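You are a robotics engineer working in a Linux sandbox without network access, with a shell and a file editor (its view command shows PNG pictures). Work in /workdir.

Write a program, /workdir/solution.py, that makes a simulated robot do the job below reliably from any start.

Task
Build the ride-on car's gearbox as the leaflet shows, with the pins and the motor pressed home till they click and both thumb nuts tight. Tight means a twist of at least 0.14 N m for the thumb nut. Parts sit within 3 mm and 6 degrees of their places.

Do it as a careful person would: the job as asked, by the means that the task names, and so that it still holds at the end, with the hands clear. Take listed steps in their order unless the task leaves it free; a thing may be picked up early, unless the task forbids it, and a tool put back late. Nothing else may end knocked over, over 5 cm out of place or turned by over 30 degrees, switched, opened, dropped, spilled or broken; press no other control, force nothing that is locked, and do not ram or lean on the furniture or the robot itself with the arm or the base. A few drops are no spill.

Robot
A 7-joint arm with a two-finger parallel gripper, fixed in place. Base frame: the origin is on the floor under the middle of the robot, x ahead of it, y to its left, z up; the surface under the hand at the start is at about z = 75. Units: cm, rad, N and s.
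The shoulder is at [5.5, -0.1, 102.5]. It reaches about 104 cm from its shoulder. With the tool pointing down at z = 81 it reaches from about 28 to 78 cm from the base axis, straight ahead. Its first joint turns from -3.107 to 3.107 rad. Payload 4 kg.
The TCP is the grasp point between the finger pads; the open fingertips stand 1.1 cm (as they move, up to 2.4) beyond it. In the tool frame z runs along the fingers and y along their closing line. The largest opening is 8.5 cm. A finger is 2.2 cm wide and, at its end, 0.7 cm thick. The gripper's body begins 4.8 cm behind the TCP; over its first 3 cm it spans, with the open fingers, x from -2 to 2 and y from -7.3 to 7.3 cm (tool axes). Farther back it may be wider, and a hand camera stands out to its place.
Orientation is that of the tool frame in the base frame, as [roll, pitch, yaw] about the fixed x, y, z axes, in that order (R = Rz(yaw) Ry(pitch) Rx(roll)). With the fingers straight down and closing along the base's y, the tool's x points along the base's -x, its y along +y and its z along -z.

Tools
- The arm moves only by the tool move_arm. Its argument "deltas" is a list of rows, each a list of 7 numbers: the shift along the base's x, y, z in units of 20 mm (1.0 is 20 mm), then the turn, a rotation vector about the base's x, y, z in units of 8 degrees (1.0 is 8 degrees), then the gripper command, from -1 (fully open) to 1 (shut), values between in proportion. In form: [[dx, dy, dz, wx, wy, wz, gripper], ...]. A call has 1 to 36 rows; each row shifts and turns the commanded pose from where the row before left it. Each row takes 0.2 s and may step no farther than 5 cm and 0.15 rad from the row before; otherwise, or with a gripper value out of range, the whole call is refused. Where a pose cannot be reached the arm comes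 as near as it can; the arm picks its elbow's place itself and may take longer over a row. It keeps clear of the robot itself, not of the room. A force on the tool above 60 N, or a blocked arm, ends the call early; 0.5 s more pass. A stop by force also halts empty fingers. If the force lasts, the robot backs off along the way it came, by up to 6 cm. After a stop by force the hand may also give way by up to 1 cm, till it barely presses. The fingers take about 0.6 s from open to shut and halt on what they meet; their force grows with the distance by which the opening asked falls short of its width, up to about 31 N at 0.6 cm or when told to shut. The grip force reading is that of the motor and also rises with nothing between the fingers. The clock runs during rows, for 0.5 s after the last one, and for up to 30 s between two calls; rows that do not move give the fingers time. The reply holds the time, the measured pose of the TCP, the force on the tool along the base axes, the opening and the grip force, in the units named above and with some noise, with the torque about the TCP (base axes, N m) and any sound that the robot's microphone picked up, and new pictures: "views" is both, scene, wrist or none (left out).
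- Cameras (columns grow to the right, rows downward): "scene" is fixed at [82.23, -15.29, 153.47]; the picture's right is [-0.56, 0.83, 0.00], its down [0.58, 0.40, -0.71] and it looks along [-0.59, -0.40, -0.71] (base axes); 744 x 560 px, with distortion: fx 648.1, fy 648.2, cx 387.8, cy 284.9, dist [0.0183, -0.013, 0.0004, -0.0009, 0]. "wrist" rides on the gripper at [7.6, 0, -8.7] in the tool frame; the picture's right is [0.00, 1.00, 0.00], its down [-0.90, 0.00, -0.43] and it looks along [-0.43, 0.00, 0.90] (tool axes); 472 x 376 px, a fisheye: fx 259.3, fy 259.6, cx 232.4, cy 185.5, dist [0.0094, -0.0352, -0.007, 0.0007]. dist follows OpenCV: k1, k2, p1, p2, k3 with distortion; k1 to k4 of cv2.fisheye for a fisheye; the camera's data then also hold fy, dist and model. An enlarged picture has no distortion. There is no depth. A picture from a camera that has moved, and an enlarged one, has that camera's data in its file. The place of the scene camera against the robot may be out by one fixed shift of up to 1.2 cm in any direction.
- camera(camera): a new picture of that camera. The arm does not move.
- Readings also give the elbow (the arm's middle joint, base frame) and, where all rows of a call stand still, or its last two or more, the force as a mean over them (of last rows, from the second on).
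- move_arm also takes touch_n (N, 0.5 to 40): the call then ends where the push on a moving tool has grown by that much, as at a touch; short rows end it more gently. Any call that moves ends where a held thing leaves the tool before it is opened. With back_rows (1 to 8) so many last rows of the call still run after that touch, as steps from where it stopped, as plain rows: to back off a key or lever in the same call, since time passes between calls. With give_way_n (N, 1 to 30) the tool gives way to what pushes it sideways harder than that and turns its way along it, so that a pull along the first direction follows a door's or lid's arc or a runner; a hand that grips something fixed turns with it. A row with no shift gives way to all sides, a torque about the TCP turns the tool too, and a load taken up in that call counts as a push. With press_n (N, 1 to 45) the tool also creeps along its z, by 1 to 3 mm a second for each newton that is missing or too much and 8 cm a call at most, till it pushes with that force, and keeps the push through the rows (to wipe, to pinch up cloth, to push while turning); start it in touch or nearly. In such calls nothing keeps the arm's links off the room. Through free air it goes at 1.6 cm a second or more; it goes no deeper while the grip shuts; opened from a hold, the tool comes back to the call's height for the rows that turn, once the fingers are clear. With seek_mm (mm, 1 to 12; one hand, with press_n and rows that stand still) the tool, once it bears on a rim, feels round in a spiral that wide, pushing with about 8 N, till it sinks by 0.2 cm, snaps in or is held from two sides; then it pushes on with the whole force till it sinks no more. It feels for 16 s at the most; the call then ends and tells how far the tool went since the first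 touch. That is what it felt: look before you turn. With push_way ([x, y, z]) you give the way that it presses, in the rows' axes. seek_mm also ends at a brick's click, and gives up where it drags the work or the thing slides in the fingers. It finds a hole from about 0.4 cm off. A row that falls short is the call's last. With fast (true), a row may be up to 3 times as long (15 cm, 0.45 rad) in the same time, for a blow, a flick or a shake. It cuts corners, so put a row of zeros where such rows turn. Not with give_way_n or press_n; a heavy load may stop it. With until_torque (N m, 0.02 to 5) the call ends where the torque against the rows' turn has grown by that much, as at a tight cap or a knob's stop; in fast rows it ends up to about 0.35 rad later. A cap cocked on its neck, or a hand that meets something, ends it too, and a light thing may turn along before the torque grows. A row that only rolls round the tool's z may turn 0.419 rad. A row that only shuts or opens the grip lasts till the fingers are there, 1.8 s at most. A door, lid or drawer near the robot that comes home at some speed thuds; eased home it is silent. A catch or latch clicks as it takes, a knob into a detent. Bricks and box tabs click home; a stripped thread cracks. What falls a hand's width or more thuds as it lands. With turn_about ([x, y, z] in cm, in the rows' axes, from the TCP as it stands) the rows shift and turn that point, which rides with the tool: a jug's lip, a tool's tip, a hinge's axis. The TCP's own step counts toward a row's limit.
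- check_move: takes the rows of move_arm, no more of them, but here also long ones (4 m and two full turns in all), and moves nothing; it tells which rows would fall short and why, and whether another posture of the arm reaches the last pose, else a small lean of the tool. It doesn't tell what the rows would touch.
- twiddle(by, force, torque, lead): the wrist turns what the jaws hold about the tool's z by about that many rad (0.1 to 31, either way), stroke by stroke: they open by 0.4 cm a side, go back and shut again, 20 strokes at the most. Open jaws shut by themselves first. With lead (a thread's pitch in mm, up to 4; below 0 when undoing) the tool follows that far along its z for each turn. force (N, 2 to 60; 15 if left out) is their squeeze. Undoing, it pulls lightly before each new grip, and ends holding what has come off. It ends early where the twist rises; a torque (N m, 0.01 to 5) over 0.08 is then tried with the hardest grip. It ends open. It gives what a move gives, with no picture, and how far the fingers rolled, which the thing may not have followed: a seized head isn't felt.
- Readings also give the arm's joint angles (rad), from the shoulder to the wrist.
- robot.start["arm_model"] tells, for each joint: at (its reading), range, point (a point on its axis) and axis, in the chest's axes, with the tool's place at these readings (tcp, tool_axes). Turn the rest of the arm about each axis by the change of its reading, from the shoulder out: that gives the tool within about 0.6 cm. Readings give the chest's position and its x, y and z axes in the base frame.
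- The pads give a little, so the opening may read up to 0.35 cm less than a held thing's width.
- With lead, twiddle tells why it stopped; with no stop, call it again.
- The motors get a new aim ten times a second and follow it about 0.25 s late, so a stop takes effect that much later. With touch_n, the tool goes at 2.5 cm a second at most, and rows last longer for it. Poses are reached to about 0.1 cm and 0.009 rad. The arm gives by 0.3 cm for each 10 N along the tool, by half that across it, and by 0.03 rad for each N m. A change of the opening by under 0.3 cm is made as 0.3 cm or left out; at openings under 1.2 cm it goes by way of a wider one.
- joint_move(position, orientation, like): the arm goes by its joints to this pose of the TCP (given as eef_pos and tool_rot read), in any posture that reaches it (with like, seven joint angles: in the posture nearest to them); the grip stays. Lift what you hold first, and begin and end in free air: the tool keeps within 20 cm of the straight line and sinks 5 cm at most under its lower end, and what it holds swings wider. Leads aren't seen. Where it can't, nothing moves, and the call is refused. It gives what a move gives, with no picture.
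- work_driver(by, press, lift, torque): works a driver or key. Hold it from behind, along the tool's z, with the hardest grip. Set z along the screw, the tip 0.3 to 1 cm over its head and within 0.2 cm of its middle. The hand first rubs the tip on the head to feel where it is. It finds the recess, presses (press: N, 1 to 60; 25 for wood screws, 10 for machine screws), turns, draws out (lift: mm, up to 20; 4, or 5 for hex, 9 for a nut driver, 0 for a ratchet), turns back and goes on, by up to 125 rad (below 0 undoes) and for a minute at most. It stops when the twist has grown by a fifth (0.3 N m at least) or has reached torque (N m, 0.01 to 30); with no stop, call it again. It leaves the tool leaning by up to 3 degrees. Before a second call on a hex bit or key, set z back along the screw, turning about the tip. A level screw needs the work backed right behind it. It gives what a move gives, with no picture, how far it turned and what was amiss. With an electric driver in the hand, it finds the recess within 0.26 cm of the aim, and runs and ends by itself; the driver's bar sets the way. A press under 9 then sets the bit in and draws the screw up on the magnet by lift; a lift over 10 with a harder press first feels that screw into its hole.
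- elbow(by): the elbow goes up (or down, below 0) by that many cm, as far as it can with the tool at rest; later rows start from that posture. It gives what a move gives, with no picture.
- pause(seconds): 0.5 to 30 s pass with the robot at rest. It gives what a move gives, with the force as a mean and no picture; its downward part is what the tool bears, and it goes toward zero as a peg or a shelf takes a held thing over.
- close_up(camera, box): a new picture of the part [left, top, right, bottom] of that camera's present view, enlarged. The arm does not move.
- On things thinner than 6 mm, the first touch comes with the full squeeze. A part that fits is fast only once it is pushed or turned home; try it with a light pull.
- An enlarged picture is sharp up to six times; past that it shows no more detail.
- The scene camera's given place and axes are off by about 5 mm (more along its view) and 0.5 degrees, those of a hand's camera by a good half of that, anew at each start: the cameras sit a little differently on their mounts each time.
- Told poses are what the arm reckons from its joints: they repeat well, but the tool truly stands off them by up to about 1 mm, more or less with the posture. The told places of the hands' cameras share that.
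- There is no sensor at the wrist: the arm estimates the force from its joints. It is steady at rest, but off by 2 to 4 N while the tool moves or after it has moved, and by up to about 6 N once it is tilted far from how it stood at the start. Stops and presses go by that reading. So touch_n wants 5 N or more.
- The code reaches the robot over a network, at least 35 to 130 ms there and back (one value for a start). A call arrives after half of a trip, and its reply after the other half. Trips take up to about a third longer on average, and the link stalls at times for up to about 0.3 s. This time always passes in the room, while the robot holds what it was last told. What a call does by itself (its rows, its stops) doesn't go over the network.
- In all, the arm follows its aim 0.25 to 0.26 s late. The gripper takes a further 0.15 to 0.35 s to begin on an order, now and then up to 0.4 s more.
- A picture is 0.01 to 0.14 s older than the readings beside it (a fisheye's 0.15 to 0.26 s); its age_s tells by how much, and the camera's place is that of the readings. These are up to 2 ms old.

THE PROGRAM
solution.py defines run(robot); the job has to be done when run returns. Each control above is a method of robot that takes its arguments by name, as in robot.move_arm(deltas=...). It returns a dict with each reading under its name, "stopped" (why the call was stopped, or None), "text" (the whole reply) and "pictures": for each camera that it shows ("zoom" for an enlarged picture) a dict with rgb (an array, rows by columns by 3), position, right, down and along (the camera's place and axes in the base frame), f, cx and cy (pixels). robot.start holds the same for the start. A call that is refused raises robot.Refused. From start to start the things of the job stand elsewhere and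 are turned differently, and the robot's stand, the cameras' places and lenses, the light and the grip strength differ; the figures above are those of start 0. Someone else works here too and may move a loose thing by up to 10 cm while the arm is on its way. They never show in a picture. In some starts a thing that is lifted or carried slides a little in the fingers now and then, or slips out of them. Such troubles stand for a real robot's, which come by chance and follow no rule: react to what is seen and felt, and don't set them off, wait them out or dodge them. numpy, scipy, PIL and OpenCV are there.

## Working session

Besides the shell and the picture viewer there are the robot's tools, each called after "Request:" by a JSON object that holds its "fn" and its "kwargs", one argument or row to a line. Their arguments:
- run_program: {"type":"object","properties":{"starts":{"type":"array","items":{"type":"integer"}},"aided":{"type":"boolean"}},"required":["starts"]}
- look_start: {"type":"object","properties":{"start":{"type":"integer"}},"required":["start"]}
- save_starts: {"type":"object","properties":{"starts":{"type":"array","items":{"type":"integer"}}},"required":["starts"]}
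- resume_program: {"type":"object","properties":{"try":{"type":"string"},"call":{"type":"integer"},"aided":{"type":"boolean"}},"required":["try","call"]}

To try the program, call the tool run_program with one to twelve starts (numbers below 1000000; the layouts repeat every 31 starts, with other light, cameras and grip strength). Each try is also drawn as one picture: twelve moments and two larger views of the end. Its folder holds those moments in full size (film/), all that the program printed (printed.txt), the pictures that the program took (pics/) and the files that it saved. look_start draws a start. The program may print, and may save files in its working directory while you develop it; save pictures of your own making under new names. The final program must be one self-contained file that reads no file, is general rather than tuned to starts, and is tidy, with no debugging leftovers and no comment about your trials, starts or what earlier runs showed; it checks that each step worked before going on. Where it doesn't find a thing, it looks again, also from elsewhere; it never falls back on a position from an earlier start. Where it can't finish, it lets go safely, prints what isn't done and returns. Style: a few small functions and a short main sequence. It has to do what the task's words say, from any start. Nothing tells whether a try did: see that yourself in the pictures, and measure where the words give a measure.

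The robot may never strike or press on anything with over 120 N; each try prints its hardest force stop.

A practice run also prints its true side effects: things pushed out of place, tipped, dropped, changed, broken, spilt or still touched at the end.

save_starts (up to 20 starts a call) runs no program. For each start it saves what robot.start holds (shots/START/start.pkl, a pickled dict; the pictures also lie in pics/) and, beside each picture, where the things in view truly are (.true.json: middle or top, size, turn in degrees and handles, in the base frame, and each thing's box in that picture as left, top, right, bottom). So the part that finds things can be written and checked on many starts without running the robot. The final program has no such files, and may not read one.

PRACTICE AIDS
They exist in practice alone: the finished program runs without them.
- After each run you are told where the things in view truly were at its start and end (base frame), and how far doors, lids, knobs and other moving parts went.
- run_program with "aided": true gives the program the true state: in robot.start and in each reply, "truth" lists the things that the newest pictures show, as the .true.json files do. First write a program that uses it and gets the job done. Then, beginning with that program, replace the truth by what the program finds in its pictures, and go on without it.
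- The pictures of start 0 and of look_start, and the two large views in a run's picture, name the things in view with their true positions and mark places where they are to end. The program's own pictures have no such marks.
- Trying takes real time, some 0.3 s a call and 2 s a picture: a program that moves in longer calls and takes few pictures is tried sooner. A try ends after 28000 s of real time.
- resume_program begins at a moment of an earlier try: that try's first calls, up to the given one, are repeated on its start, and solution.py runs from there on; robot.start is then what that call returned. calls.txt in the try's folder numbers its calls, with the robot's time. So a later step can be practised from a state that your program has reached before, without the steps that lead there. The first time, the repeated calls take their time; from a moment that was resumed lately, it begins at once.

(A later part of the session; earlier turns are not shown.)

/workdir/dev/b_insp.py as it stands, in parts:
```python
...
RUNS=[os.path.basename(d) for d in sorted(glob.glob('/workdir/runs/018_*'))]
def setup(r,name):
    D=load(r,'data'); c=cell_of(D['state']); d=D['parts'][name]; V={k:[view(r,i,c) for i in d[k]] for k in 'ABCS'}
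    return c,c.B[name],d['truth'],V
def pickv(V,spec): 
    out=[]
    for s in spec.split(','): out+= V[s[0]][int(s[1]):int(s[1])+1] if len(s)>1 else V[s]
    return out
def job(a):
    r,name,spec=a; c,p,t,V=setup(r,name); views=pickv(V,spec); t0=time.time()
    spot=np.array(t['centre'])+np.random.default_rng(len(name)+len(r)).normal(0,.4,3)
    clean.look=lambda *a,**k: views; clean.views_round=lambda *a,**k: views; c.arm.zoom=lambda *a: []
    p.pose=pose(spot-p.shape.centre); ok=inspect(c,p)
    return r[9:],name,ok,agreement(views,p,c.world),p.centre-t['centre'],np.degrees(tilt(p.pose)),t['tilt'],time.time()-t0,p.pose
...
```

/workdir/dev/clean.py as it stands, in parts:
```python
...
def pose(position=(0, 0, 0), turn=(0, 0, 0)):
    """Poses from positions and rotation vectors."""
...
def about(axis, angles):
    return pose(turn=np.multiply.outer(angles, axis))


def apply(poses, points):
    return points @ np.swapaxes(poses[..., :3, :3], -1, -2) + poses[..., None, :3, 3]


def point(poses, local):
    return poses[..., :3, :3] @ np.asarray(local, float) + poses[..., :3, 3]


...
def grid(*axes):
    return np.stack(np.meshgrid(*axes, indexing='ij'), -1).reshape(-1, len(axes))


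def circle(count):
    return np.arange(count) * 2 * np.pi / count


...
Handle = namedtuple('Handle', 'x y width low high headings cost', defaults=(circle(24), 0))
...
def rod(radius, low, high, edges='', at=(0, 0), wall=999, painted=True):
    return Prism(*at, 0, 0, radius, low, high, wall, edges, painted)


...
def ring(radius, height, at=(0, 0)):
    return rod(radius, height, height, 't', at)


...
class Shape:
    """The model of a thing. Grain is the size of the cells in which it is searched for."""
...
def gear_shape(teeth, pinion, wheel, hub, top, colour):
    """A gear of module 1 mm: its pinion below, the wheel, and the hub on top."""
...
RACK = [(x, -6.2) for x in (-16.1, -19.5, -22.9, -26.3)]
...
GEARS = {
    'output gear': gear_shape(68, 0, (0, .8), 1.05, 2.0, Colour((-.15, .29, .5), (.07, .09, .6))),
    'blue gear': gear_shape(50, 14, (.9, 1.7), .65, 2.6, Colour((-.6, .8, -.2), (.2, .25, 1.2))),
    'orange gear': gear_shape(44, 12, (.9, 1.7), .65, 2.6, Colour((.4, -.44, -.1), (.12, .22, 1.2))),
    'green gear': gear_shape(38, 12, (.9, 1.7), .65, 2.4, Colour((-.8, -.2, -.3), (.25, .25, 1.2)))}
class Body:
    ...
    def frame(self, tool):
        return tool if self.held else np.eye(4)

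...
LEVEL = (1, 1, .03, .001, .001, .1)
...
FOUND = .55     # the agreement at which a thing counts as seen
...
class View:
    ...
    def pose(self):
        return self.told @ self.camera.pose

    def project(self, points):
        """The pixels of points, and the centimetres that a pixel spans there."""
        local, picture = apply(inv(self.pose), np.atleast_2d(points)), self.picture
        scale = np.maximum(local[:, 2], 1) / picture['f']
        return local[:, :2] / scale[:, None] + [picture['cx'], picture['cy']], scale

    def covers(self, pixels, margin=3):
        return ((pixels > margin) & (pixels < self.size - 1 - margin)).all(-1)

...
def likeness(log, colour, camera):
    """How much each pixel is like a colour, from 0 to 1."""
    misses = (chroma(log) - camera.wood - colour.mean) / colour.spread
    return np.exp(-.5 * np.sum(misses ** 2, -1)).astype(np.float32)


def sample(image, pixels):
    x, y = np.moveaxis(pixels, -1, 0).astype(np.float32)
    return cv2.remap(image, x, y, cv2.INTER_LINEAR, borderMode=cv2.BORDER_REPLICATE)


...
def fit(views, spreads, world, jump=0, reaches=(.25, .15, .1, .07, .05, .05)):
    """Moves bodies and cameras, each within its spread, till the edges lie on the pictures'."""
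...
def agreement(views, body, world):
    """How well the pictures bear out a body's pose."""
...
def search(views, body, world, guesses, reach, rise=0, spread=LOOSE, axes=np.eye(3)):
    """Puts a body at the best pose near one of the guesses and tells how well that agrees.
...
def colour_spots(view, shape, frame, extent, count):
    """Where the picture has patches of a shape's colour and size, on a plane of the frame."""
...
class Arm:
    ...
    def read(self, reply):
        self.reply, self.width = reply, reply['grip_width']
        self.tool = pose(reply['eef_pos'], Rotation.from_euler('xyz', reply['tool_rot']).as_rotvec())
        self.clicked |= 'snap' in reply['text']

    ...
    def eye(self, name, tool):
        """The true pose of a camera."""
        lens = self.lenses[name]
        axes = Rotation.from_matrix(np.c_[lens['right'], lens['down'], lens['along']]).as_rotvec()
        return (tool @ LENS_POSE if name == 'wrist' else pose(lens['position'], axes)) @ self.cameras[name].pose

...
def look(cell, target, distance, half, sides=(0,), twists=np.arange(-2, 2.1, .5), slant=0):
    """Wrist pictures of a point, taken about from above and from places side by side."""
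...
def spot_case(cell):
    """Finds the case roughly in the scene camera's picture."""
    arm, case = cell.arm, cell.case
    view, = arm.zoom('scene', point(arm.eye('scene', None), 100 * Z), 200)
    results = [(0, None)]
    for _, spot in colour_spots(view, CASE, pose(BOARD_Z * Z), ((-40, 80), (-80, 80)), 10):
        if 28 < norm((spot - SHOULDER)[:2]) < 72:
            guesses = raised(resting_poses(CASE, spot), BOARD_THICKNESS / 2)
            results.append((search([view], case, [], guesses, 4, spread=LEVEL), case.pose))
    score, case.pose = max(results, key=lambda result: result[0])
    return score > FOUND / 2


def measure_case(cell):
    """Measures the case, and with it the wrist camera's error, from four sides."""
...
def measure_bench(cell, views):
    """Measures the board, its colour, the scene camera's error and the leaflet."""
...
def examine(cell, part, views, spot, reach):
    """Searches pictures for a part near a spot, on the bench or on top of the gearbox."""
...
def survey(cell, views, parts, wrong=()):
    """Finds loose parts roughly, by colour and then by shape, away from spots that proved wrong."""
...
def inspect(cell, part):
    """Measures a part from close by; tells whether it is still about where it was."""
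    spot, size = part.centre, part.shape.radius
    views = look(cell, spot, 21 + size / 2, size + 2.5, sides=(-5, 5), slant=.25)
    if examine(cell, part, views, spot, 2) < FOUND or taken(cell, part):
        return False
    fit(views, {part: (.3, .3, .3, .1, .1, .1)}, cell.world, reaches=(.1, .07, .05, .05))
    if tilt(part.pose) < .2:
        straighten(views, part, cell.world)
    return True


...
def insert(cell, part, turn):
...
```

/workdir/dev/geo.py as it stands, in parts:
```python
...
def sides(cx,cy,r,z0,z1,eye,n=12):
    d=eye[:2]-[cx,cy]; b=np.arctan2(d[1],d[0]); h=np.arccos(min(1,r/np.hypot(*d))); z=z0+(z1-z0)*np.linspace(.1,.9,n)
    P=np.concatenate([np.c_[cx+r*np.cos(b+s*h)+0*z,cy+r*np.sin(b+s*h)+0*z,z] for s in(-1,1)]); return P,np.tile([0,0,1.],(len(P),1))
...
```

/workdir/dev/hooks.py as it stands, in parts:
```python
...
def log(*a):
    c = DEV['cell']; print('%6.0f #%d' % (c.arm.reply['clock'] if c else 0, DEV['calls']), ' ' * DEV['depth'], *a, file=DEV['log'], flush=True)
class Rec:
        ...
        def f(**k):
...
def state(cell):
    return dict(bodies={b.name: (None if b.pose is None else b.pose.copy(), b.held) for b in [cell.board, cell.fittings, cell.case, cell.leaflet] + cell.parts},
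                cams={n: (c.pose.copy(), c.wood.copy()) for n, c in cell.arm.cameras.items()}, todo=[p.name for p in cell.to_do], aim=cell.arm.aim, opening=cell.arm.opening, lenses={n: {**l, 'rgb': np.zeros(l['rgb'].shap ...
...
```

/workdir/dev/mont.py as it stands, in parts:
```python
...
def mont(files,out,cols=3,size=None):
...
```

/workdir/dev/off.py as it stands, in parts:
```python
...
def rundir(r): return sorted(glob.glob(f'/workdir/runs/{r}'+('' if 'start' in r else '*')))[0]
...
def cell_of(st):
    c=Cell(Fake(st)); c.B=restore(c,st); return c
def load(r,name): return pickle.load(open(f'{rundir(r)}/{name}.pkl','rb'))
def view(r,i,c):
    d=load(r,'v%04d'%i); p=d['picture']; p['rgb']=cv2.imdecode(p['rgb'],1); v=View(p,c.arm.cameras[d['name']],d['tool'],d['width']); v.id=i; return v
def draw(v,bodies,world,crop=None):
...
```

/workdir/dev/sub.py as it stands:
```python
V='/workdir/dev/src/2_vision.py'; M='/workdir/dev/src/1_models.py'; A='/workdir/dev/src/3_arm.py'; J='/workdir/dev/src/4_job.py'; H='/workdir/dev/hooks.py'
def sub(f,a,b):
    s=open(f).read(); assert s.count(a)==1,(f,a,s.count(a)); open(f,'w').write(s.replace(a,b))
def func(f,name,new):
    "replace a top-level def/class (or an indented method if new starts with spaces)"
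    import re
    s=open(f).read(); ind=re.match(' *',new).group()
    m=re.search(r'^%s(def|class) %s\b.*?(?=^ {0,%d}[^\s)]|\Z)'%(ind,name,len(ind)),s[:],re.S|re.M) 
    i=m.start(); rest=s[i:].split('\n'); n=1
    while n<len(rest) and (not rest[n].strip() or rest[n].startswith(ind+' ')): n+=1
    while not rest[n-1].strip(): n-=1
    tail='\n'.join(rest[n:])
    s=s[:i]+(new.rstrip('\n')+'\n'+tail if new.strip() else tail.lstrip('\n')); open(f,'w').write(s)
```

View /tmp/v.png

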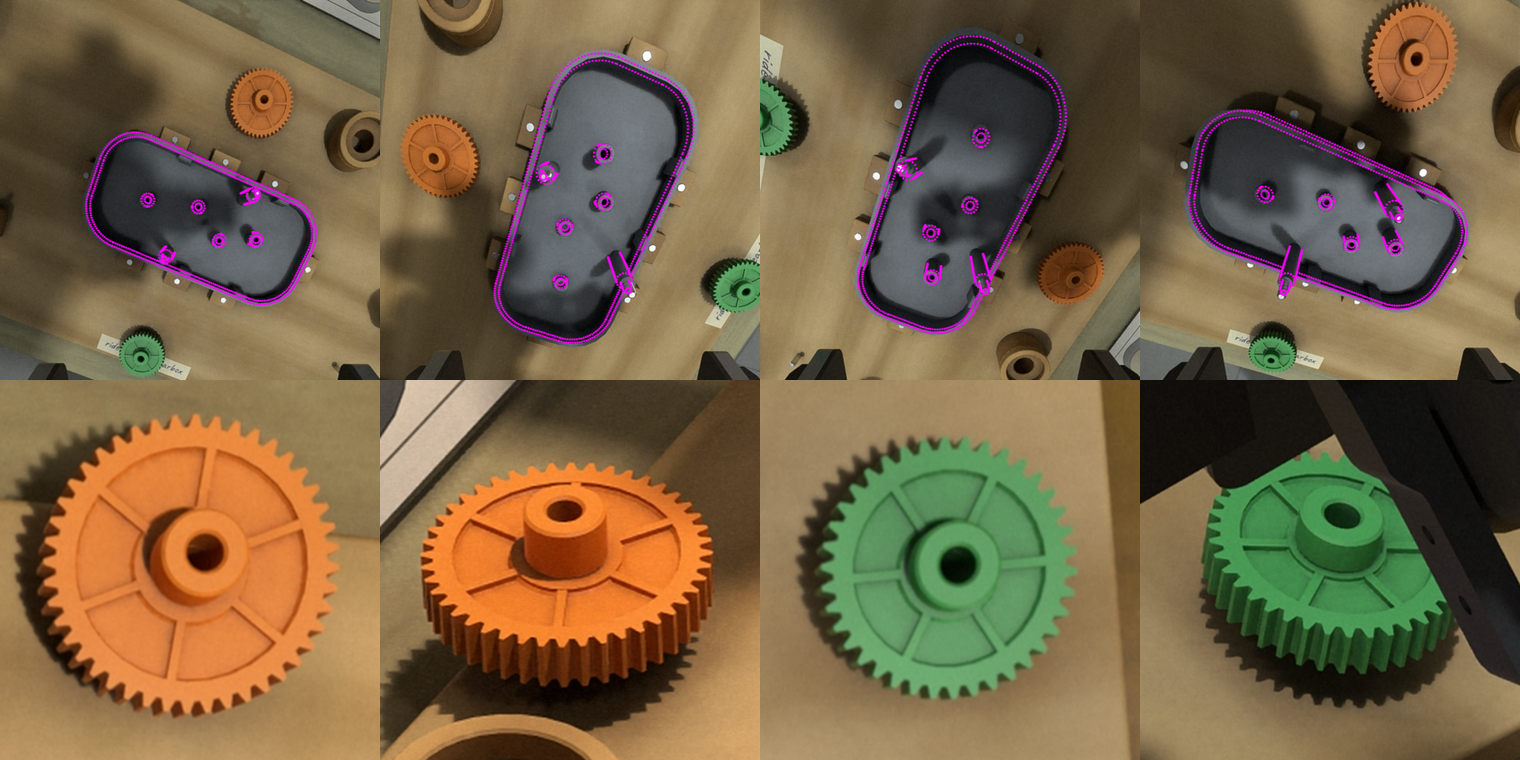

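```bash
cd /workdir; cat > /tmp/e.py <<'E'
import sys; sys.path.insert(0,'dev')
from sub import *
func(J,'measure_case','''def measure_case(cell):
    """Measures the case, and with it the wrist camera's error, from four sides."""
    case, camera, centre = cell.case, cell.arm.cameras['wrist'], cell.case.centre - 2 * Z
    views = look(cell, centre, 30, 13, twists=[0])
    if search(views, case, [], case.pose @ about(Z, circle(2)), 3, spread=LEVEL) < FOUND:
        return False
    centre, rough, results = case.centre - 2 * Z, case.pose, []
    for twist, distance, slant in ((-1.6, 22, 0), (1.6, 22, 0), (0, 22, -.35)):
        views += look(cell, centre, distance, 10.5, twists=[twist], slant=slant)
    for depth in (-.8, -.4, 0, .4, .8):
        case.pose, camera.pose = rough, pose(depth * Z)
        fit(views, {case: LEVEL, camera: (.3, .3, .3, .01, .01, .01)}, [case], jump=1.2)
        results.append((agreement(views, case, [case]), case.pose, camera.pose))
    score, case.pose, camera.pose = max(results, key=lambda result: result[0])
    return score > FOUND
''')
E
python3 /tmp/e.py; cat > /tmp/t3.py <<'E'
import sys; sys.path.insert(0,'/workdir/dev')
from b_insp import *
import re
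def job(r):
    n=int(re.search(r'fit(\d+).*wrist',open(rundir(r)+'/log.txt').read()).group(1)); f=load(r,'f%03d'%n); c=cell_of(f['before']); views=[view(r,i,c) for i in f['views']]
    case=c.case; camera=c.arm.cameras['wrist']; rough=case.pose; res=[]; t=time.time()
    for depth in (-.8, -.4, 0, .4, .8):
        case.pose, camera.pose = rough, pose(depth * Z)
        fit(views, {case: LEVEL, camera: (.3, .3, .3, .01, .01, .01)}, [case], jump=1.2)
        res.append((agreement(views, case, [case]), case.pose, camera.pose))
    print(r, [('%.2f'%s, '%.2f'%p[2,3]) for s,_,p in res], '%.0fs'%(time.time()-t))
    s,case.pose,camera.pose=max(res,key=lambda x:x[0])
    D=load(r,'data'); st=D['state']; st['cams']['wrist']=(camera.pose,st['cams']['wrist'][1]); c2=cell_of(st); c2.case.pose=c2.board.pose=case.pose
    vs=[view(r,i,c2) for i in D['overview']]; sc=[[view(r,D['overview'][-1]+1,c2)],[view(r,D['overview'][-1]+2,c2)]]
    c2.arm.zoom=lambda *a: sc.pop(0); c2.arm.cameras['scene'].pose=np.eye(4); c2.leaflet.pose=None
    measure_bench(c2,vs); D['state']=state(c2); pickle.dump(D,open(rundir(r)+'/data.pkl','wb'))
Pool(2).map(job,RUNS,1)
E
python3 /tmp/t3.py; cat > /tmp/t2.py <<'E'
import sys; sys.path.insert(0,'/workdir/dev')
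from b_insp import *
ims=[]
for p in GEARS:
  r='018_start13'; c,b,t,V=setup(r,p); b.pose=pose(np.array(t['centre'])-b.shape.centre); views=pickv(V,'A,B,C')
  fit(views,{b:(.3,.3,.03,.001,.001,.001)},c.world)
  ims+=[draw(V['B'][0],[b],c.world,b.shape.radius),draw(V['S'][0],[b],c.world,b.shape.radius)]
mont(ims,'/tmp/v.png',4,400)
E
python3 /tmp/t2.py
```

```text
018_start11 [('1.27', '-0.73'), ('1.43', '-0.40'), ('1.63', '0.32'), ('1.63', '0.33'), ('1.62', '0.34')] 3s
018_start13 [('1.40', '-0.95'), ('1.59', '-0.31'), ('1.58', '-0.30'), ('1.51', '-0.13'), ('1.09', '0.62')] 3s
018_start2 [('1.27', '-1.00'), ('1.55', '-0.11'), ('1.55', '-0.10'), ('1.55', '-0.09'), ('1.07', '0.67')] 3s
018_start3 [('1.71', '-0.54'), ('1.71', '-0.53'), ('1.71', '-0.51'), ('1.29', '0.26'), ('1.04', '0.65')] 3s
018_start6 [('1.16', '-0.65'), ('1.28', '-0.42'), ('1.48', '0.29'), ('1.48', '0.29'), ('1.48', '0.33')] 3s
018_start8 [('1.38', '-0.75'), ('1.66', '-0.03'), ('1.66', '-0.02'), ('1.65', '-0.01'), ('1.48', '0.40')] 3s
018_start0 [('1.42', '-0.83'), ('1.67', '-0.10'), ('1.66', '-0.09'), ('1.67', '-0.08'), ('1.25', '0.61')] 3s
018_start15 [('1.45', '-0.76'), ('1.70', '0.04'), ('1.69', '0.06'), ('1.69', '0.07'), ('1.34', '0.69')] 3s
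018_start19 [('1.67', '-0.52'), ('1.67', '-0.51'), ('1.67', '-0.47'), ('1.25', '0.19'), ('1.01', '0.64')] 3s
018_start5 [('1.28', '-0.91'), ('1.66', '0.05'), ('1.66', '0.06'), ('1.66', '0.07'), ('1.40', '0.55')] 3s
018_start7 [('1.19', '-0.88'), ('1.46', '-0.34'), ('1.70', '0.32'), ('1.70', '0.33'), ('1.70', '0.34')] 3s
018_start9 [('1.09', '-0.77'), ('1.27', '-0.29'), ('1.40', '-0.06'), ('1.63', '0.54'), ('1.63', '0.54')] 3s
```

View /tmp/v.png

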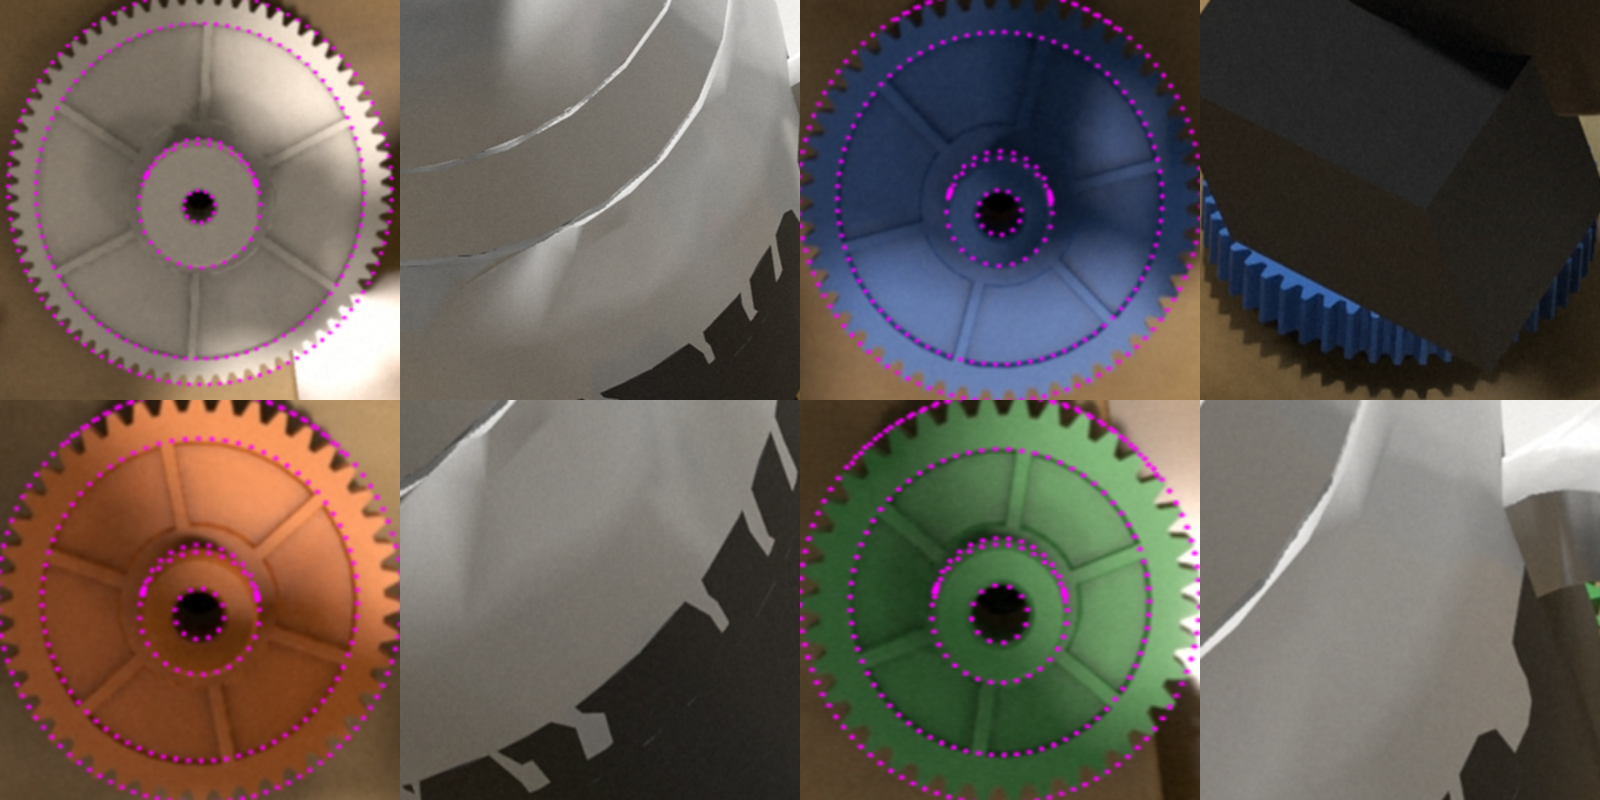

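```bash
cd /workdir; cat > /tmp/e.py <<'E'
import sys; sys.path.insert(0,'dev')
from sub import *
func(M,'gear_shape','''def gear_shape(teeth, pinion, wheel, hub, top, colour):
    """A gear of module 1 mm: its pinion below, the wheel, and the hub on top."""
    pitch, (low, high) = teeth / 20, wheel
    prisms = [rod(pitch + .08, low, high, 'tb'), ring(pitch - .42, high), ring(max(.4 * pitch, .81), high),
              rod(hub, high, top, 'tbs'), ring(.27, top), ring(.27, 0)]
    prisms += [rod(pinion / 20 + .08, 0, low, 'bs')] if pinion else []
    handles = [Handle(0, 0, 2 * hub, high, top), Handle(0, 0, 2 * pitch + .2, low, high, cost=3)]
    return Shape(prisms, .03 * pitch + .03, colour, handles)
''')
E
python3 /tmp/e.py; for s in A0,A3 A0,A3,C; do echo == $s; python3 dev/b_insp.py $s; done
```

```text
== A0,A3
blue gear    12/12 score min 1.09 med 1.19  err mean [0.03, 0.01, -0.03] sd [0.06, 0.05, 0.04] tilt rms 0.4  2.7s
cover        12/12 score min 1.62 med 1.69  err mean [0.03, 0.04, -0.01] sd [0.05, 0.08, 0.05] tilt rms 0.9  2.0s
green gear   12/12 score min 0.84 med 0.93  err mean [0.03, -0.0, -0.04] sd [0.07, 0.05, 0.04] tilt rms 0.4  3.0s
motor        12/12 score min 1.06 med 1.63  err mean [0.02, 0.02, -0.01] sd [0.06, 0.05, 0.07] tilt rms 0.2  3.3s
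orange gear  12/12 score min 0.83 med 0.95  err mean [0.03, 0.02, -0.06] sd [0.06, 0.04, 0.08] tilt rms 0.9  2.8s
output gear  11/12 score min 1.32 med 1.39  err mean [0.02, 0.0, -0.06] sd [0.05, 0.04, 0.03] tilt rms 0.1  2.4s
     BAD 3 output gear True 1.42 [0.06, 0.07, -0.31] tilt 17/21
pin          10/12 score min 0.96 med 1.14  err mean [0.03, 0.05, -0.03] sd [0.05, 0.08, 0.05] tilt rms 0.0  1.7s
     BAD 15 pin 1 True 1.04 [-0.05, -0.17, -0.35] tilt 0/0
     BAD 19 pin 1 True 0.96 [-0.08, 0.21, -0.33] tilt 0/0
thumb nut    24/24 score min 1.16 med 1.58  err mean [0.02, 0.01, -0.02] sd [0.06, 0.06, 0.05] tilt rms 0.5  4.4s
== A0,A3,C
blue gear    12/12 score min 1.08 med 1.20  err mean [0.03, 0.01, -0.02] sd [0.06, 0.05, 0.04] tilt rms 0.2  3.8s
cover        12/12 score min 1.63 med 1.66  err mean [0.03, 0.04, -0.02] sd [0.05, 0.08, 0.04] tilt rms 0.9  2.8s
green gear   12/12 score min 0.85 med 0.94  err mean [0.04, 0.01, -0.03] sd [0.06, 0.06, 0.03] tilt rms 0.4  4.2s
motor        12/12 score min 1.00 med 1.61  err mean [0.03, 0.01, 0.0] sd [0.06, 0.05, 0.04] tilt rms 0.1  4.8s
orange gear  12/12 score min 0.83 med 0.97  err mean [0.03, -0.0, -0.02] sd [0.05, 0.03, 0.06] tilt rms 0.9  4.0s
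output gear  12/12 score min 1.23 med 1.35  err mean [0.02, 0.01, -0.05] sd [0.05, 0.05, 0.04] tilt rms 0.3  3.5s
pin          12/12 score min 0.97 med 1.06  err mean [0.02, 0.04, -0.04] sd [0.05, 0.08, 0.05] tilt rms 0.0  2.5s
thumb nut    24/24 score min 1.19 med 1.57  err mean [0.02, 0.02, -0.01] sd [0.06, 0.05, 0.05] tilt rms 0.3  6.3s
```

```bash
cd /workdir; cat > /tmp/e.py <<'E'
import sys; sys.path.insert(0,'dev')
from sub import *
sub(J,'''    views = look(cell, spot, 21 + size / 2, size + 2.5, sides=(-5, 5), slant=.25)
''','''    views = [view for sides, slant in (((0,), .65), ((-10, 10), .25))
             for view in look(cell, spot, 21 + size / 2, size + 2.5, sides, slant=slant)]
''')
E
python3 /tmp/e.py; sed -i 's/clean.look=lambda \*a,\*\*k: views;/q=[views,[]]; clean.look=lambda *a,**k: q.pop(0);/' dev/b_insp.py; cat > dev/b_surv.py <<'E'
from b_insp import *
def job(r):
    D=load(r,'data'); c=cell_of(D['state']); views=[view(r,i,c) for i in D['overview']]; t=time.time()
    for pin, hole in zip(c.pins, RACK): pin.pose = c.board.pose @ pose((*hole, 0))
    n=[0]; ex=examine
    def cnt(*a,**k): n[0]+=1; return ex(*a,**k)
    clean.examine=cnt
    P=c.parts[4:]; survey(c,views,P); out=[]
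    for p in P:
        T=[np.array(d['truth']['centre']) for k,d in D['parts'].items() if k.rstrip(' 12')==p.name.rstrip(' 12')]
        e=99 if p.pose is None else min(norm(p.centre-x) for x in T); out.append('%.1f'%e if e<1.5 else 'BAD(%s %.0f)'%(p.name,e))
    print(r[9:],*out,'%.0fs'%(time.time()-t),n,flush=True)
if __name__=='__main__': Pool(2).map(job,RUNS,1)
E
cd dev; python3 b_surv.py
```

```text
0 0.4 0.2 0.4 0.2 0.0 0.5 0.6 BAD(motor 19) 36s [12]
11 0.4 0.1 0.1 0.4 0.0 0.4 0.6 BAD(motor 28) 37s [12]
13 1.2 0.1 0.2 0.4 0.2 0.4 BAD(thumb nut 2 39) BAD(motor 10) 33s [12]
15 1.1 0.1 0.3 0.1 0.2 0.2 BAD(thumb nut 2 32) BAD(motor 21) 36s [13]
19 1.2 0.5 0.4 0.3 0.1 0.4 BAD(thumb nut 2 24) BAD(motor 22) 30s [11]
2 0.5 0.2 0.6 0.1 0.1 0.5 0.3 BAD(motor 14) 30s [11]
3 1.3 0.5 0.1 0.2 0.2 0.4 0.3 BAD(motor 14) 31s [11]
5 1.4 0.1 0.2 0.6 0.3 0.3 0.5 BAD(motor 21) 30s [11]
6 1.3 0.3 0.2 0.3 0.9 0.3 0.7 BAD(motor 27) 35s [12]
7 1.3 0.1 0.2 0.2 0.1 0.4 0.3 BAD(motor 16) 33s [11]
8 0.2 0.2 0.2 0.2 0.1 0.3 0.1 BAD(motor 26) 33s [11]
9 0.3 0.3 0.1 0.3 0.2 0.2 0.3 BAD(motor 22) 39s [12]
```

```bash
cd /workdir/dev; cat > /tmp/t4.py <<'E'
import sys; sys.path.insert(0,'/workdir/dev')
from b_insp import *
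for r in RUNS:
    D=load(r,'data'); c=cell_of(D['state']); views=[view(r,i,c) for i in D['overview']]
    for name in ('motor','thumb nut 2'):
        p=c.B[name]; T=[np.array(d['truth']['centre']) for k,d in D['parts'].items() if k.rstrip(' 12')==p.name.rstrip(' 12')]
        blobs = [blob for v in views for blob in colour_spots(v, p.shape, c.board.pose, ((-48, 48), (-24, 26)), 4)]
        out=[];seen=[]
        for s,x in sorted(blobs,key=lambda b:-b[0]):
            if all(norm(x-y)>3 for y in seen): seen.append(x); out.append('%s%.2f(%d,%d)'%('*' if min(norm((x-t)[:2]) for t in T)<3.5 else '',s,*point(inv(c.case.pose),x)[:2]))
        if name=='motor' or r[9:] in ('13','15','19'): print(r[9:],name,*out[:8])
ims=[]
for r in ('018_start13','018_start19'):
    D=load(r,'data'); c=cell_of(D['state']); ims+=[view(r,i,c).picture['rgb'] for i in D['overview']]
mont(ims,'/tmp/v.png',4,400)
E
python3 /tmp/t4.py
```

```text
0 motor 0.50(-4,0) 0.47(3,0) 0.40(27,-18) 0.40(20,-7) 0.39(0,-19) 0.38(13,-18) 0.31(38,-17) 0.26(-20,-18)
11 motor 0.42(5,1) 0.38(23,0) 0.37(-2,5) 0.36(3,-18) 0.35(-3,1) 0.32(17,-18) 0.29(41,-11) 0.28(29,-17)
13 motor 0.40(20,-8) 0.40(-3,-1) 0.39(3,0) 0.38(-5,0) 0.31(-2,-19) 0.29(37,-18) 0.29(11,-18) 0.27(25,-18)
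13 thumb nut 2 *0.47(13,-7) *0.43(9,-15) 0.40(-13,23) 0.32(34,21) 0.29(-6,25) 0.21(31,17) 0.21(17,22)
15 motor 0.41(5,1) 0.38(5,-18) 0.37(-3,4) 0.35(21,-1) 0.34(17,-18) 0.33(-4,1) 0.30(-28,-24) 0.30(29,-17)
15 thumb nut 2 *0.45(-6,-8) *0.43(-18,-15) 0.40(-7,23) 0.38(-12,23) 0.32(31,23) 0.25(28,19) 0.23(17,24) 0.21(14,24)
19 motor 0.38(3,0) 0.37(-5,0) 0.35(-2,1) 0.35(18,-7) 0.31(-2,-18) 0.29(-17,-17) 0.28(8,-18) 0.26(25,-18)
19 thumb nut 2 *0.53(-14,0) 0.40(-12,23) *0.34(10,-12) 0.32(31,23) 0.30(-7,23) 0.23(28,18) 0.21(13,24) 0.20(11,21)
2 motor 0.40(18,-10) 0.39(-5,0) 0.36(3,1) 0.32(-2,-18) 0.30(25,-18) 0.30(11,-18) 0.28(34,-18) 0.27(7,-17)
3 motor 0.41(-4,0) 0.39(4,1) 0.39(18,-6) 0.30(27,-18) 0.30(13,-18) 0.29(1,-19) 0.26(34,-14) 0.26(-30,-23)
5 motor 0.40(-3,0) 0.37(3,0) 0.34(18,-8) 0.31(-2,-18) 0.29(25,-18) 0.29(33,-17) 0.28(11,-18) 0.28(47,-22)
6 motor 0.46(-4,0) 0.45(2,0) 0.39(-3,-1) 0.36(18,-8) 0.32(10,-19) 0.32(26,-18) 0.29(-3,-24) 0.28(24,-24)
7 motor 0.39(23,-4) 0.39(8,-17) 0.39(-1,3) 0.33(-6,0) 0.31(47,-24) 0.31(4,1) 0.30(35,-16) 0.30(-1,-24)
8 motor 0.40(-3,1) 0.39(21,-5) 0.36(4,1) 0.35(35,-15) 0.29(0,-18) 0.28(47,-24) 0.26(-48,-18) 0.25(13,-18)
9 motor 0.40(-1,1) 0.39(3,0) 0.38(-5,1) 0.31(24,-7) 0.29(-2,-18) 0.28(10,-18) 0.27(47,-24) 0.27(-32,-24)
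```

View /tmp/v.png

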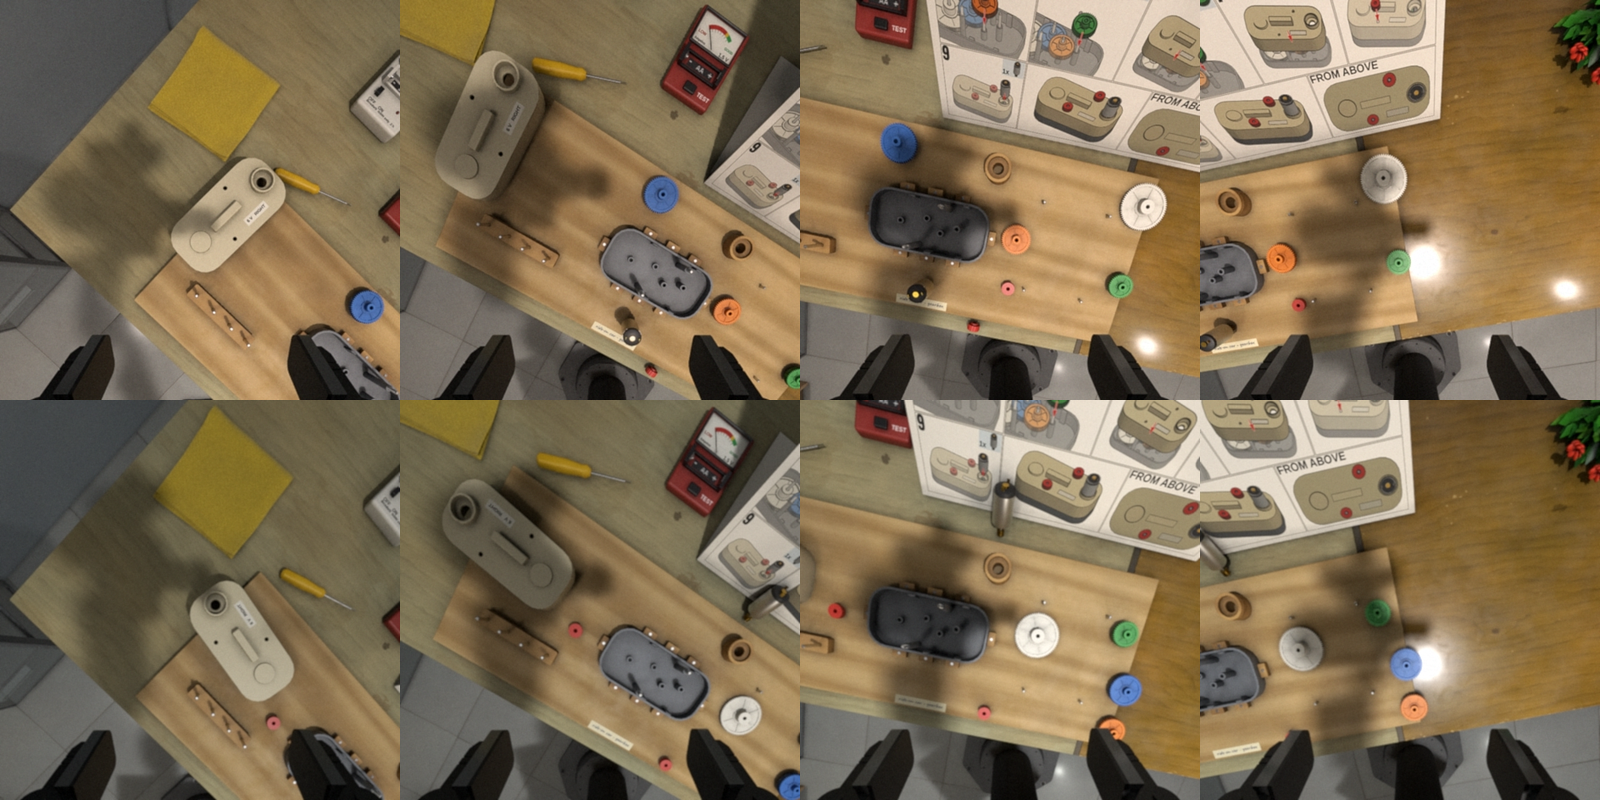

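```bash
cd /workdir/dev; cat > /tmp/e.py <<'E'
import sys; sys.path.insert(0,'/workdir/dev')
from sub import *
func(V,'colour_spots','''def colour_spots(view, shape, frame, extent, known=()):
    """Where the picture has patches of a shape's colour and size, on a plane of the frame.

    Patches that lie on the hand or on a known thing count for less.
    """
    cell, size = .2, min(max(norm(np.ptp(hull, axis=0)[:2]) for painted, hull in shape.hulls if painted) / 2.5, 5)
    xs, ys = (np.arange(low, high, cell) for low, high in extent)
    points = apply(frame, grid(xs, ys, [shape.centre[2]]))
    pixels = view.project(points)[0].reshape(len(xs), len(ys), 2)
    image = likeness(cv2.GaussianBlur(view.log, (0, 0), 1), shape.colour, view.camera)
    free = np.ones(image.shape, np.float32)
    for hull in [apply(body.pose, hull) for body in known for _, hull in body.shape.hulls] + [
            apply(view.tool, hull) for _, hull in view.hand.shape.hulls[:6]]:
        cv2.fillConvexPoly(free, cv2.convexHull(np.int32(view.project(hull)[0])), .2)
    plane = sample(image * cv2.erode(free, np.ones((5, 5))), pixels) * np.float32(view.covers(pixels))
    blobs = (cv2.GaussianBlur(plane, (0, 0), .5 * size / cell)
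             - cv2.GaussianBlur(plane, (0, 0), 1.5 * size / cell))
    blobs = (blobs * (blobs == cv2.dilate(blobs, np.ones((15, 15))))).ravel()
    return [(blobs[i], points[i]) for i in np.argsort(-blobs)[:10] if blobs[i] > .03]
''')
sub(J,"((-40, 80), (-80, 80)), 10):","((-40, 80), (-80, 80))):")
E
python3 /tmp/e.py; cat > /tmp/t4.py <<'E'
import sys; sys.path.insert(0,'/workdir/dev')
from b_insp import *
def job(r):
    D=load(r,'data'); c=cell_of(D['state']); views=[view(r,i,c) for i in D['overview']]
    I=pickle.load(open('/tmp/insp.pkl','rb')); known=[c.case]
    for x in I:
        if x[0]==r[9:] and x[1] not in('motor','pin 1') and 'nut' not in x[1]: c.B[x[1]].pose=x[8]; known.append(c.B[x[1]])
    for name in ('motor','thumb nut 2'):
        p=c.B[name]; T=[np.array(d['truth']['centre']) for k,d in D['parts'].items() if k.rstrip(' 12')==p.name.rstrip(' 12')]
        blobs = [blob for v in views for blob in colour_spots(v, p.shape, c.board.pose, ((-46, 46), (-17, 23)), known)]
        out=[];seen=[]
        for s,x in sorted(blobs,key=lambda b:-b[0]):
            if all(norm(x-y)>3 for y in seen) and len(seen)<5:
                seen.append(x); near = sorted(views, key=lambda view: norm(view.project(x)[0] - view.size / 2))[:2]
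                near = [view for view in near if view.covers(view.project(x)[0], 0).all()]
                sc=examine(c,p,near,x,2+p.shape.radius/2)
                out.append('%s%.2f/%.2f(%d,%d)'%('*' if min(norm((p.centre-t)) for t in T)<1.5 else '',s,sc,*point(inv(c.case.pose),x)[:2]))
        p.pose=None
        print(r[9:],name[:5],*out[:8],flush=True)
Pool(2).map(job,RUNS,1)
E
python3 /tmp/t4.py | sort -k2,2 -s
```

```text
11 motor 0.38/0.57(30,-17) 0.37/0.75(16,-17) 0.37/0.64(1,-17) 0.30/0.86(-43,-16) 0.23/0.29(-15,-16)
0 motor 0.43/0.70(-2,-17) 0.41/0.58(11,-17) 0.41/0.62(1,-17) 0.40/0.41(15,-17) 0.37/0.64(26,-17)
13 motor 0.38/0.59(26,-17) 0.37/0.26(13,-17) 0.36/0.58(0,-17) 0.36/0.58(-3,-17) 0.35/0.46(34,-17)
15 motor 0.38/0.58(17,-17) 0.37/0.41(4,-17) 0.34/0.67(1,-17) 0.34/0.51(30,-16) 0.30/0.93(-43,-17)
19 motor 0.41/0.24(-15,-16) 0.38/0.57(12,-17) 0.37/0.68(26,-17) 0.35/0.63(-4,-16) 0.26/0.43(35,-17)
2 motor 0.38/0.38(11,-17) 0.37/0.58(25,-17) 0.34/0.61(0,-17) 0.33/0.59(-3,-17) 0.32/0.45(35,-17)
3 motor 0.35/0.49(15,-17) 0.34/0.41(36,-17) 0.34/0.63(26,-17) 0.30/0.34(5,-17) 0.29/1.03(-44,-16)
5 motor 0.38/0.54(0,-16) 0.38/0.54(25,-17) 0.38/0.44(10,-17) 0.36/0.45(34,-17) 0.33/0.49(-3,-16)
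6 motor 0.38/0.69(26,-17) 0.37/0.42(17,-17) 0.37/0.46(10,-17) 0.35/0.52(32,-17) 0.30/0.87(-44,-17)
7 motor 0.42/0.42(-14,-17) 0.36/0.52(33,-17) 0.31/0.66(13,-17) 0.31/0.52(0,-17) 0.27/0.59(21,-17)
8 motor 0.39/0.59(0,-17) 0.39/0.52(13,-17) 0.34/0.60(27,-17) 0.31/0.65(-44,-17) 0.25/0.60(34,-17)
9 motor 0.38/0.41(34,-17) 0.37/0.59(0,-17) 0.36/0.56(26,-17) 0.36/0.57(14,-17) 0.34/0.51(-3,-17)
11 thumb *0.58/1.06(-17,14) *0.55/1.07(1,-14) 0.30/0.08(13,22) 0.25/0.66(28,18) 0.22/1.26(-10,22)
0 thumb *0.54/1.17(-14,-13) *0.53/1.26(0,-9) 0.36/0.08(12,22) 0.27/1.15(-12,22) 0.26/0.94(28,19)
13 thumb *0.49/1.31(13,-7) *0.44/1.05(9,-15) 0.35/0.07(20,22) 0.31/0.11(34,21) 0.31/-0.00(17,22)
15 thumb *0.47/1.12(-6,-8) *0.44/1.04(-18,-15) 0.32/0.06(11,22) 0.30/1.34(-12,22) 0.27/1.31(28,19)
19 thumb *0.54/1.38(-14,0) 0.37/1.15(-11,22) *0.35/0.63(10,-12) 0.33/1.16(-7,22) 0.27/0.09(13,22)
2 thumb *0.48/1.12(4,-12) *0.44/1.42(-22,-3) 0.30/1.16(28,18) 0.28/1.10(-12,22) 0.26/0.09(13,21)
3 thumb *0.54/1.28(-14,0) *0.52/1.47(-9,-12) 0.31/0.21(37,21) 0.25/1.02(34,17) 0.23/0.07(19,20)
5 thumb *0.53/1.70(-6,12) *0.51/1.24(0,-8) 0.36/0.09(13,22) 0.30/1.19(-11,22) 0.29/0.68(28,19)
6 thumb *0.51/1.13(-1,-8) *0.51/1.37(-8,-8) 0.35/1.39(-12,22) 0.28/0.83(28,18) 0.27/1.13(-7,22)
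7 thumb *0.53/1.45(-34,-10) *0.47/1.20(9,-12) 0.25/0.74(27,19) 0.19/1.31(-12,22) 0.19/1.42(-7,22)
8 thumb *0.55/1.35(11,0) *0.54/1.65(-9,16) 0.28/1.32(-12,22) 0.16/1.43(-7,22)
9 thumb *0.52/1.04(10,-14) *0.51/1.47(-29,-2) 0.34/0.09(13,22) 0.31/1.14(-11,22) 0.29/0.90(28,19)
```

```bash
cd /workdir/dev; cat > /tmp/e.py <<'E'
import sys; sys.path.insert(0,'/workdir/dev')
from sub import *
func(V,'colour_spots','''def colour_spots(view, shape, frame, extent, known=()):
    """Where the picture has lone patches of a shape's colour and size, on a plane of the frame.

    Patches that lie on the fingers or on a known thing count for less.
    """
    image = likeness(cv2.GaussianBlur(view.log, (0, 0), 1), shape.colour, view.camera)
    free = np.ones_like(image)
    for hull in [apply(body.pose, hull) for body in known for _, hull in body.shape.hulls] + [
            apply(view.tool, hull) for _, hull in view.hand.shape.hulls[:6]]:
        cv2.fillConvexPoly(free, cv2.convexHull(np.int32(view.project(hull)[0])), .25)
    cell = shape.radius / 12
    xs, ys = (np.arange(low, high, cell) for low, high in extent)
    points = apply(frame, grid(xs, ys, [shape.centre[2]]))
    pixels = view.project(points)[0].reshape(len(xs), len(ys), 2)
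    plane = sample(image * cv2.erode(free, np.ones((5, 5))), pixels) * np.float32(view.covers(pixels))
    plane = cv2.GaussianBlur(plane, (0, 0), np.ptp(shape.hull, axis=0)[1] / 4.5 / cell)
    halo = cv2.circle(np.zeros((41, 41), np.uint8), (20, 20), 20, 1)
    blobs = ((plane - .85 * cv2.dilate(plane, halo)) * (plane == cv2.dilate(plane, np.ones((9, 9))))).ravel()
    return [(blobs[i], points[i]) for i in np.argsort(-blobs)[:8] if blobs[i] > .02]
''')
E
python3 /tmp/e.py; sed -i 's/((-46, 46), (-17, 23))/((-48, 48), (-24, 28))/' /tmp/t4.py; time python3 /tmp/t4.py | sort -k2,2 -s
```

```text
11 motor 0.39/0.87(-47,-18) 0.37/0.56(30,-17) 0.26/0.60(-6,17) 0.25/0.33(-16,-16) 0.20/0.76(34,20)
0 motor 0.42/0.48(-20,-19) 0.41/0.59(27,-20) *0.39/1.47(-20,12) 0.38/0.74(-48,-19) 0.25/0.53(-2,-18)
13 motor 0.37/0.52(-1,-19) 0.36/0.73(-48,-19) 0.25/0.35(33,-22) 0.24/0.83(-8,22) 0.23/0.56(26,-17)
15 motor 0.42/0.90(-47,-18) 0.33/0.51(30,-18) *0.31/1.55(26,14) 0.24/0.70(34,20) 0.23/0.65(-6,17)
19 motor 0.38/0.28(-16,-17) 0.38/0.63(25,-20) *0.33/0.63(7,19) 0.32/0.84(-48,-16) 0.23/0.39(33,-19)
2 motor *0.39/1.41(-10,14) 0.38/0.76(-48,-19) 0.36/0.54(-2,-20) 0.26/1.03(34,19) 0.26/0.63(-2,-17)
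3 motor 0.37/0.76(-48,-19) 0.34/0.48(27,-19) 0.28/0.91(-10,24) 0.28/0.84(36,-22) 0.27/0.09(2,26)
5 motor 0.37/0.87(-48,-18) 0.30/0.50(-2,-19) 0.25/0.69(-8,23) 0.23/0.27(-21,-19) 0.21/0.37(11,-18)
6 motor 0.36/0.65(-48,-19) 0.30/0.31(11,-21) *0.29/1.44(27,-3) 0.28/0.44(25,-19) 0.28/0.30(-23,-21)
7 motor 0.55/0.46(-14,-16) 0.32/0.85(-48,-16) *0.28/1.31(-3,-9) 0.27/0.70(-8,22) 0.20/0.45(-31,-16)
8 motor 0.43/0.87(-48,-18) 0.25/1.03(-8,22) 0.25/0.53(-1,-17) 0.24/0.70(13,-17) 0.22/1.08(34,24)
9 motor *0.41/1.25(18,0) 0.32/0.82(-48,-19) 0.26/0.83(-44,-16) 0.24/0.45(-2,-20) 0.22/0.26(-31,-16)
11 thumb *0.83/1.08(-18,14) *0.74/1.01(1,-13) 0.51/0.11(31,23) 0.43/0.07(16,24) 0.40/0.08(13,22)
0 thumb *0.71/1.09(-14,-13) *0.69/1.21(1,-9) 0.53/0.12(30,23) 0.43/0.07(16,24) 0.41/0.08(12,22)
13 thumb *0.70/1.29(13,-7) *0.68/1.03(9,-15) 0.51/0.11(34,21) 0.40/0.06(20,22) 0.38/0.08(16,20)
15 thumb *0.66/1.10(-6,-8) *0.66/1.06(-18,-15) 0.52/0.11(31,23) 0.43/0.07(16,24) 0.42/1.22(28,19)
19 thumb *0.74/1.31(-14,0) 0.53/0.11(31,23) *0.49/0.62(11,-12) 0.42/0.06(16,24) 0.41/0.93(28,18)
2 thumb *0.63/1.07(4,-12) *0.58/1.42(-22,-3) 0.55/0.12(31,23) 0.47/0.08(17,23) 0.46/0.85(28,18)
3 thumb *0.75/1.27(-14,0) *0.73/1.46(-9,-12) 0.50/0.21(37,21) 0.40/0.06(23,22) 0.39/0.96(34,17)
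5 thumb *0.71/1.64(-6,12) *0.65/1.24(0,-8) 0.56/0.12(31,23) 0.46/0.86(28,19) 0.46/0.07(17,24)
6 thumb *0.70/1.38(-8,-8) *0.68/1.15(-1,-8) 0.55/0.12(31,23) 0.46/0.07(16,24) 0.44/1.15(28,19)
7 thumb *0.71/1.53(-34,-10) *0.65/1.29(9,-12) 0.48/0.11(30,24) 0.41/0.07(16,25) 0.40/0.80(28,19)
8 thumb *0.76/1.61(-10,16) *0.73/1.48(11,0) 0.57/0.09(13,27) 0.47/0.75(28,24) 0.26/1.18(-12,24)
9 thumb *0.78/1.05(11,-14) *0.71/1.49(-29,-2) 0.55/0.12(31,23) 0.46/0.07(17,24) 0.45/0.90(28,19)
real	1m57.507s
user	3m49.565s
sys	0m0.897s
```

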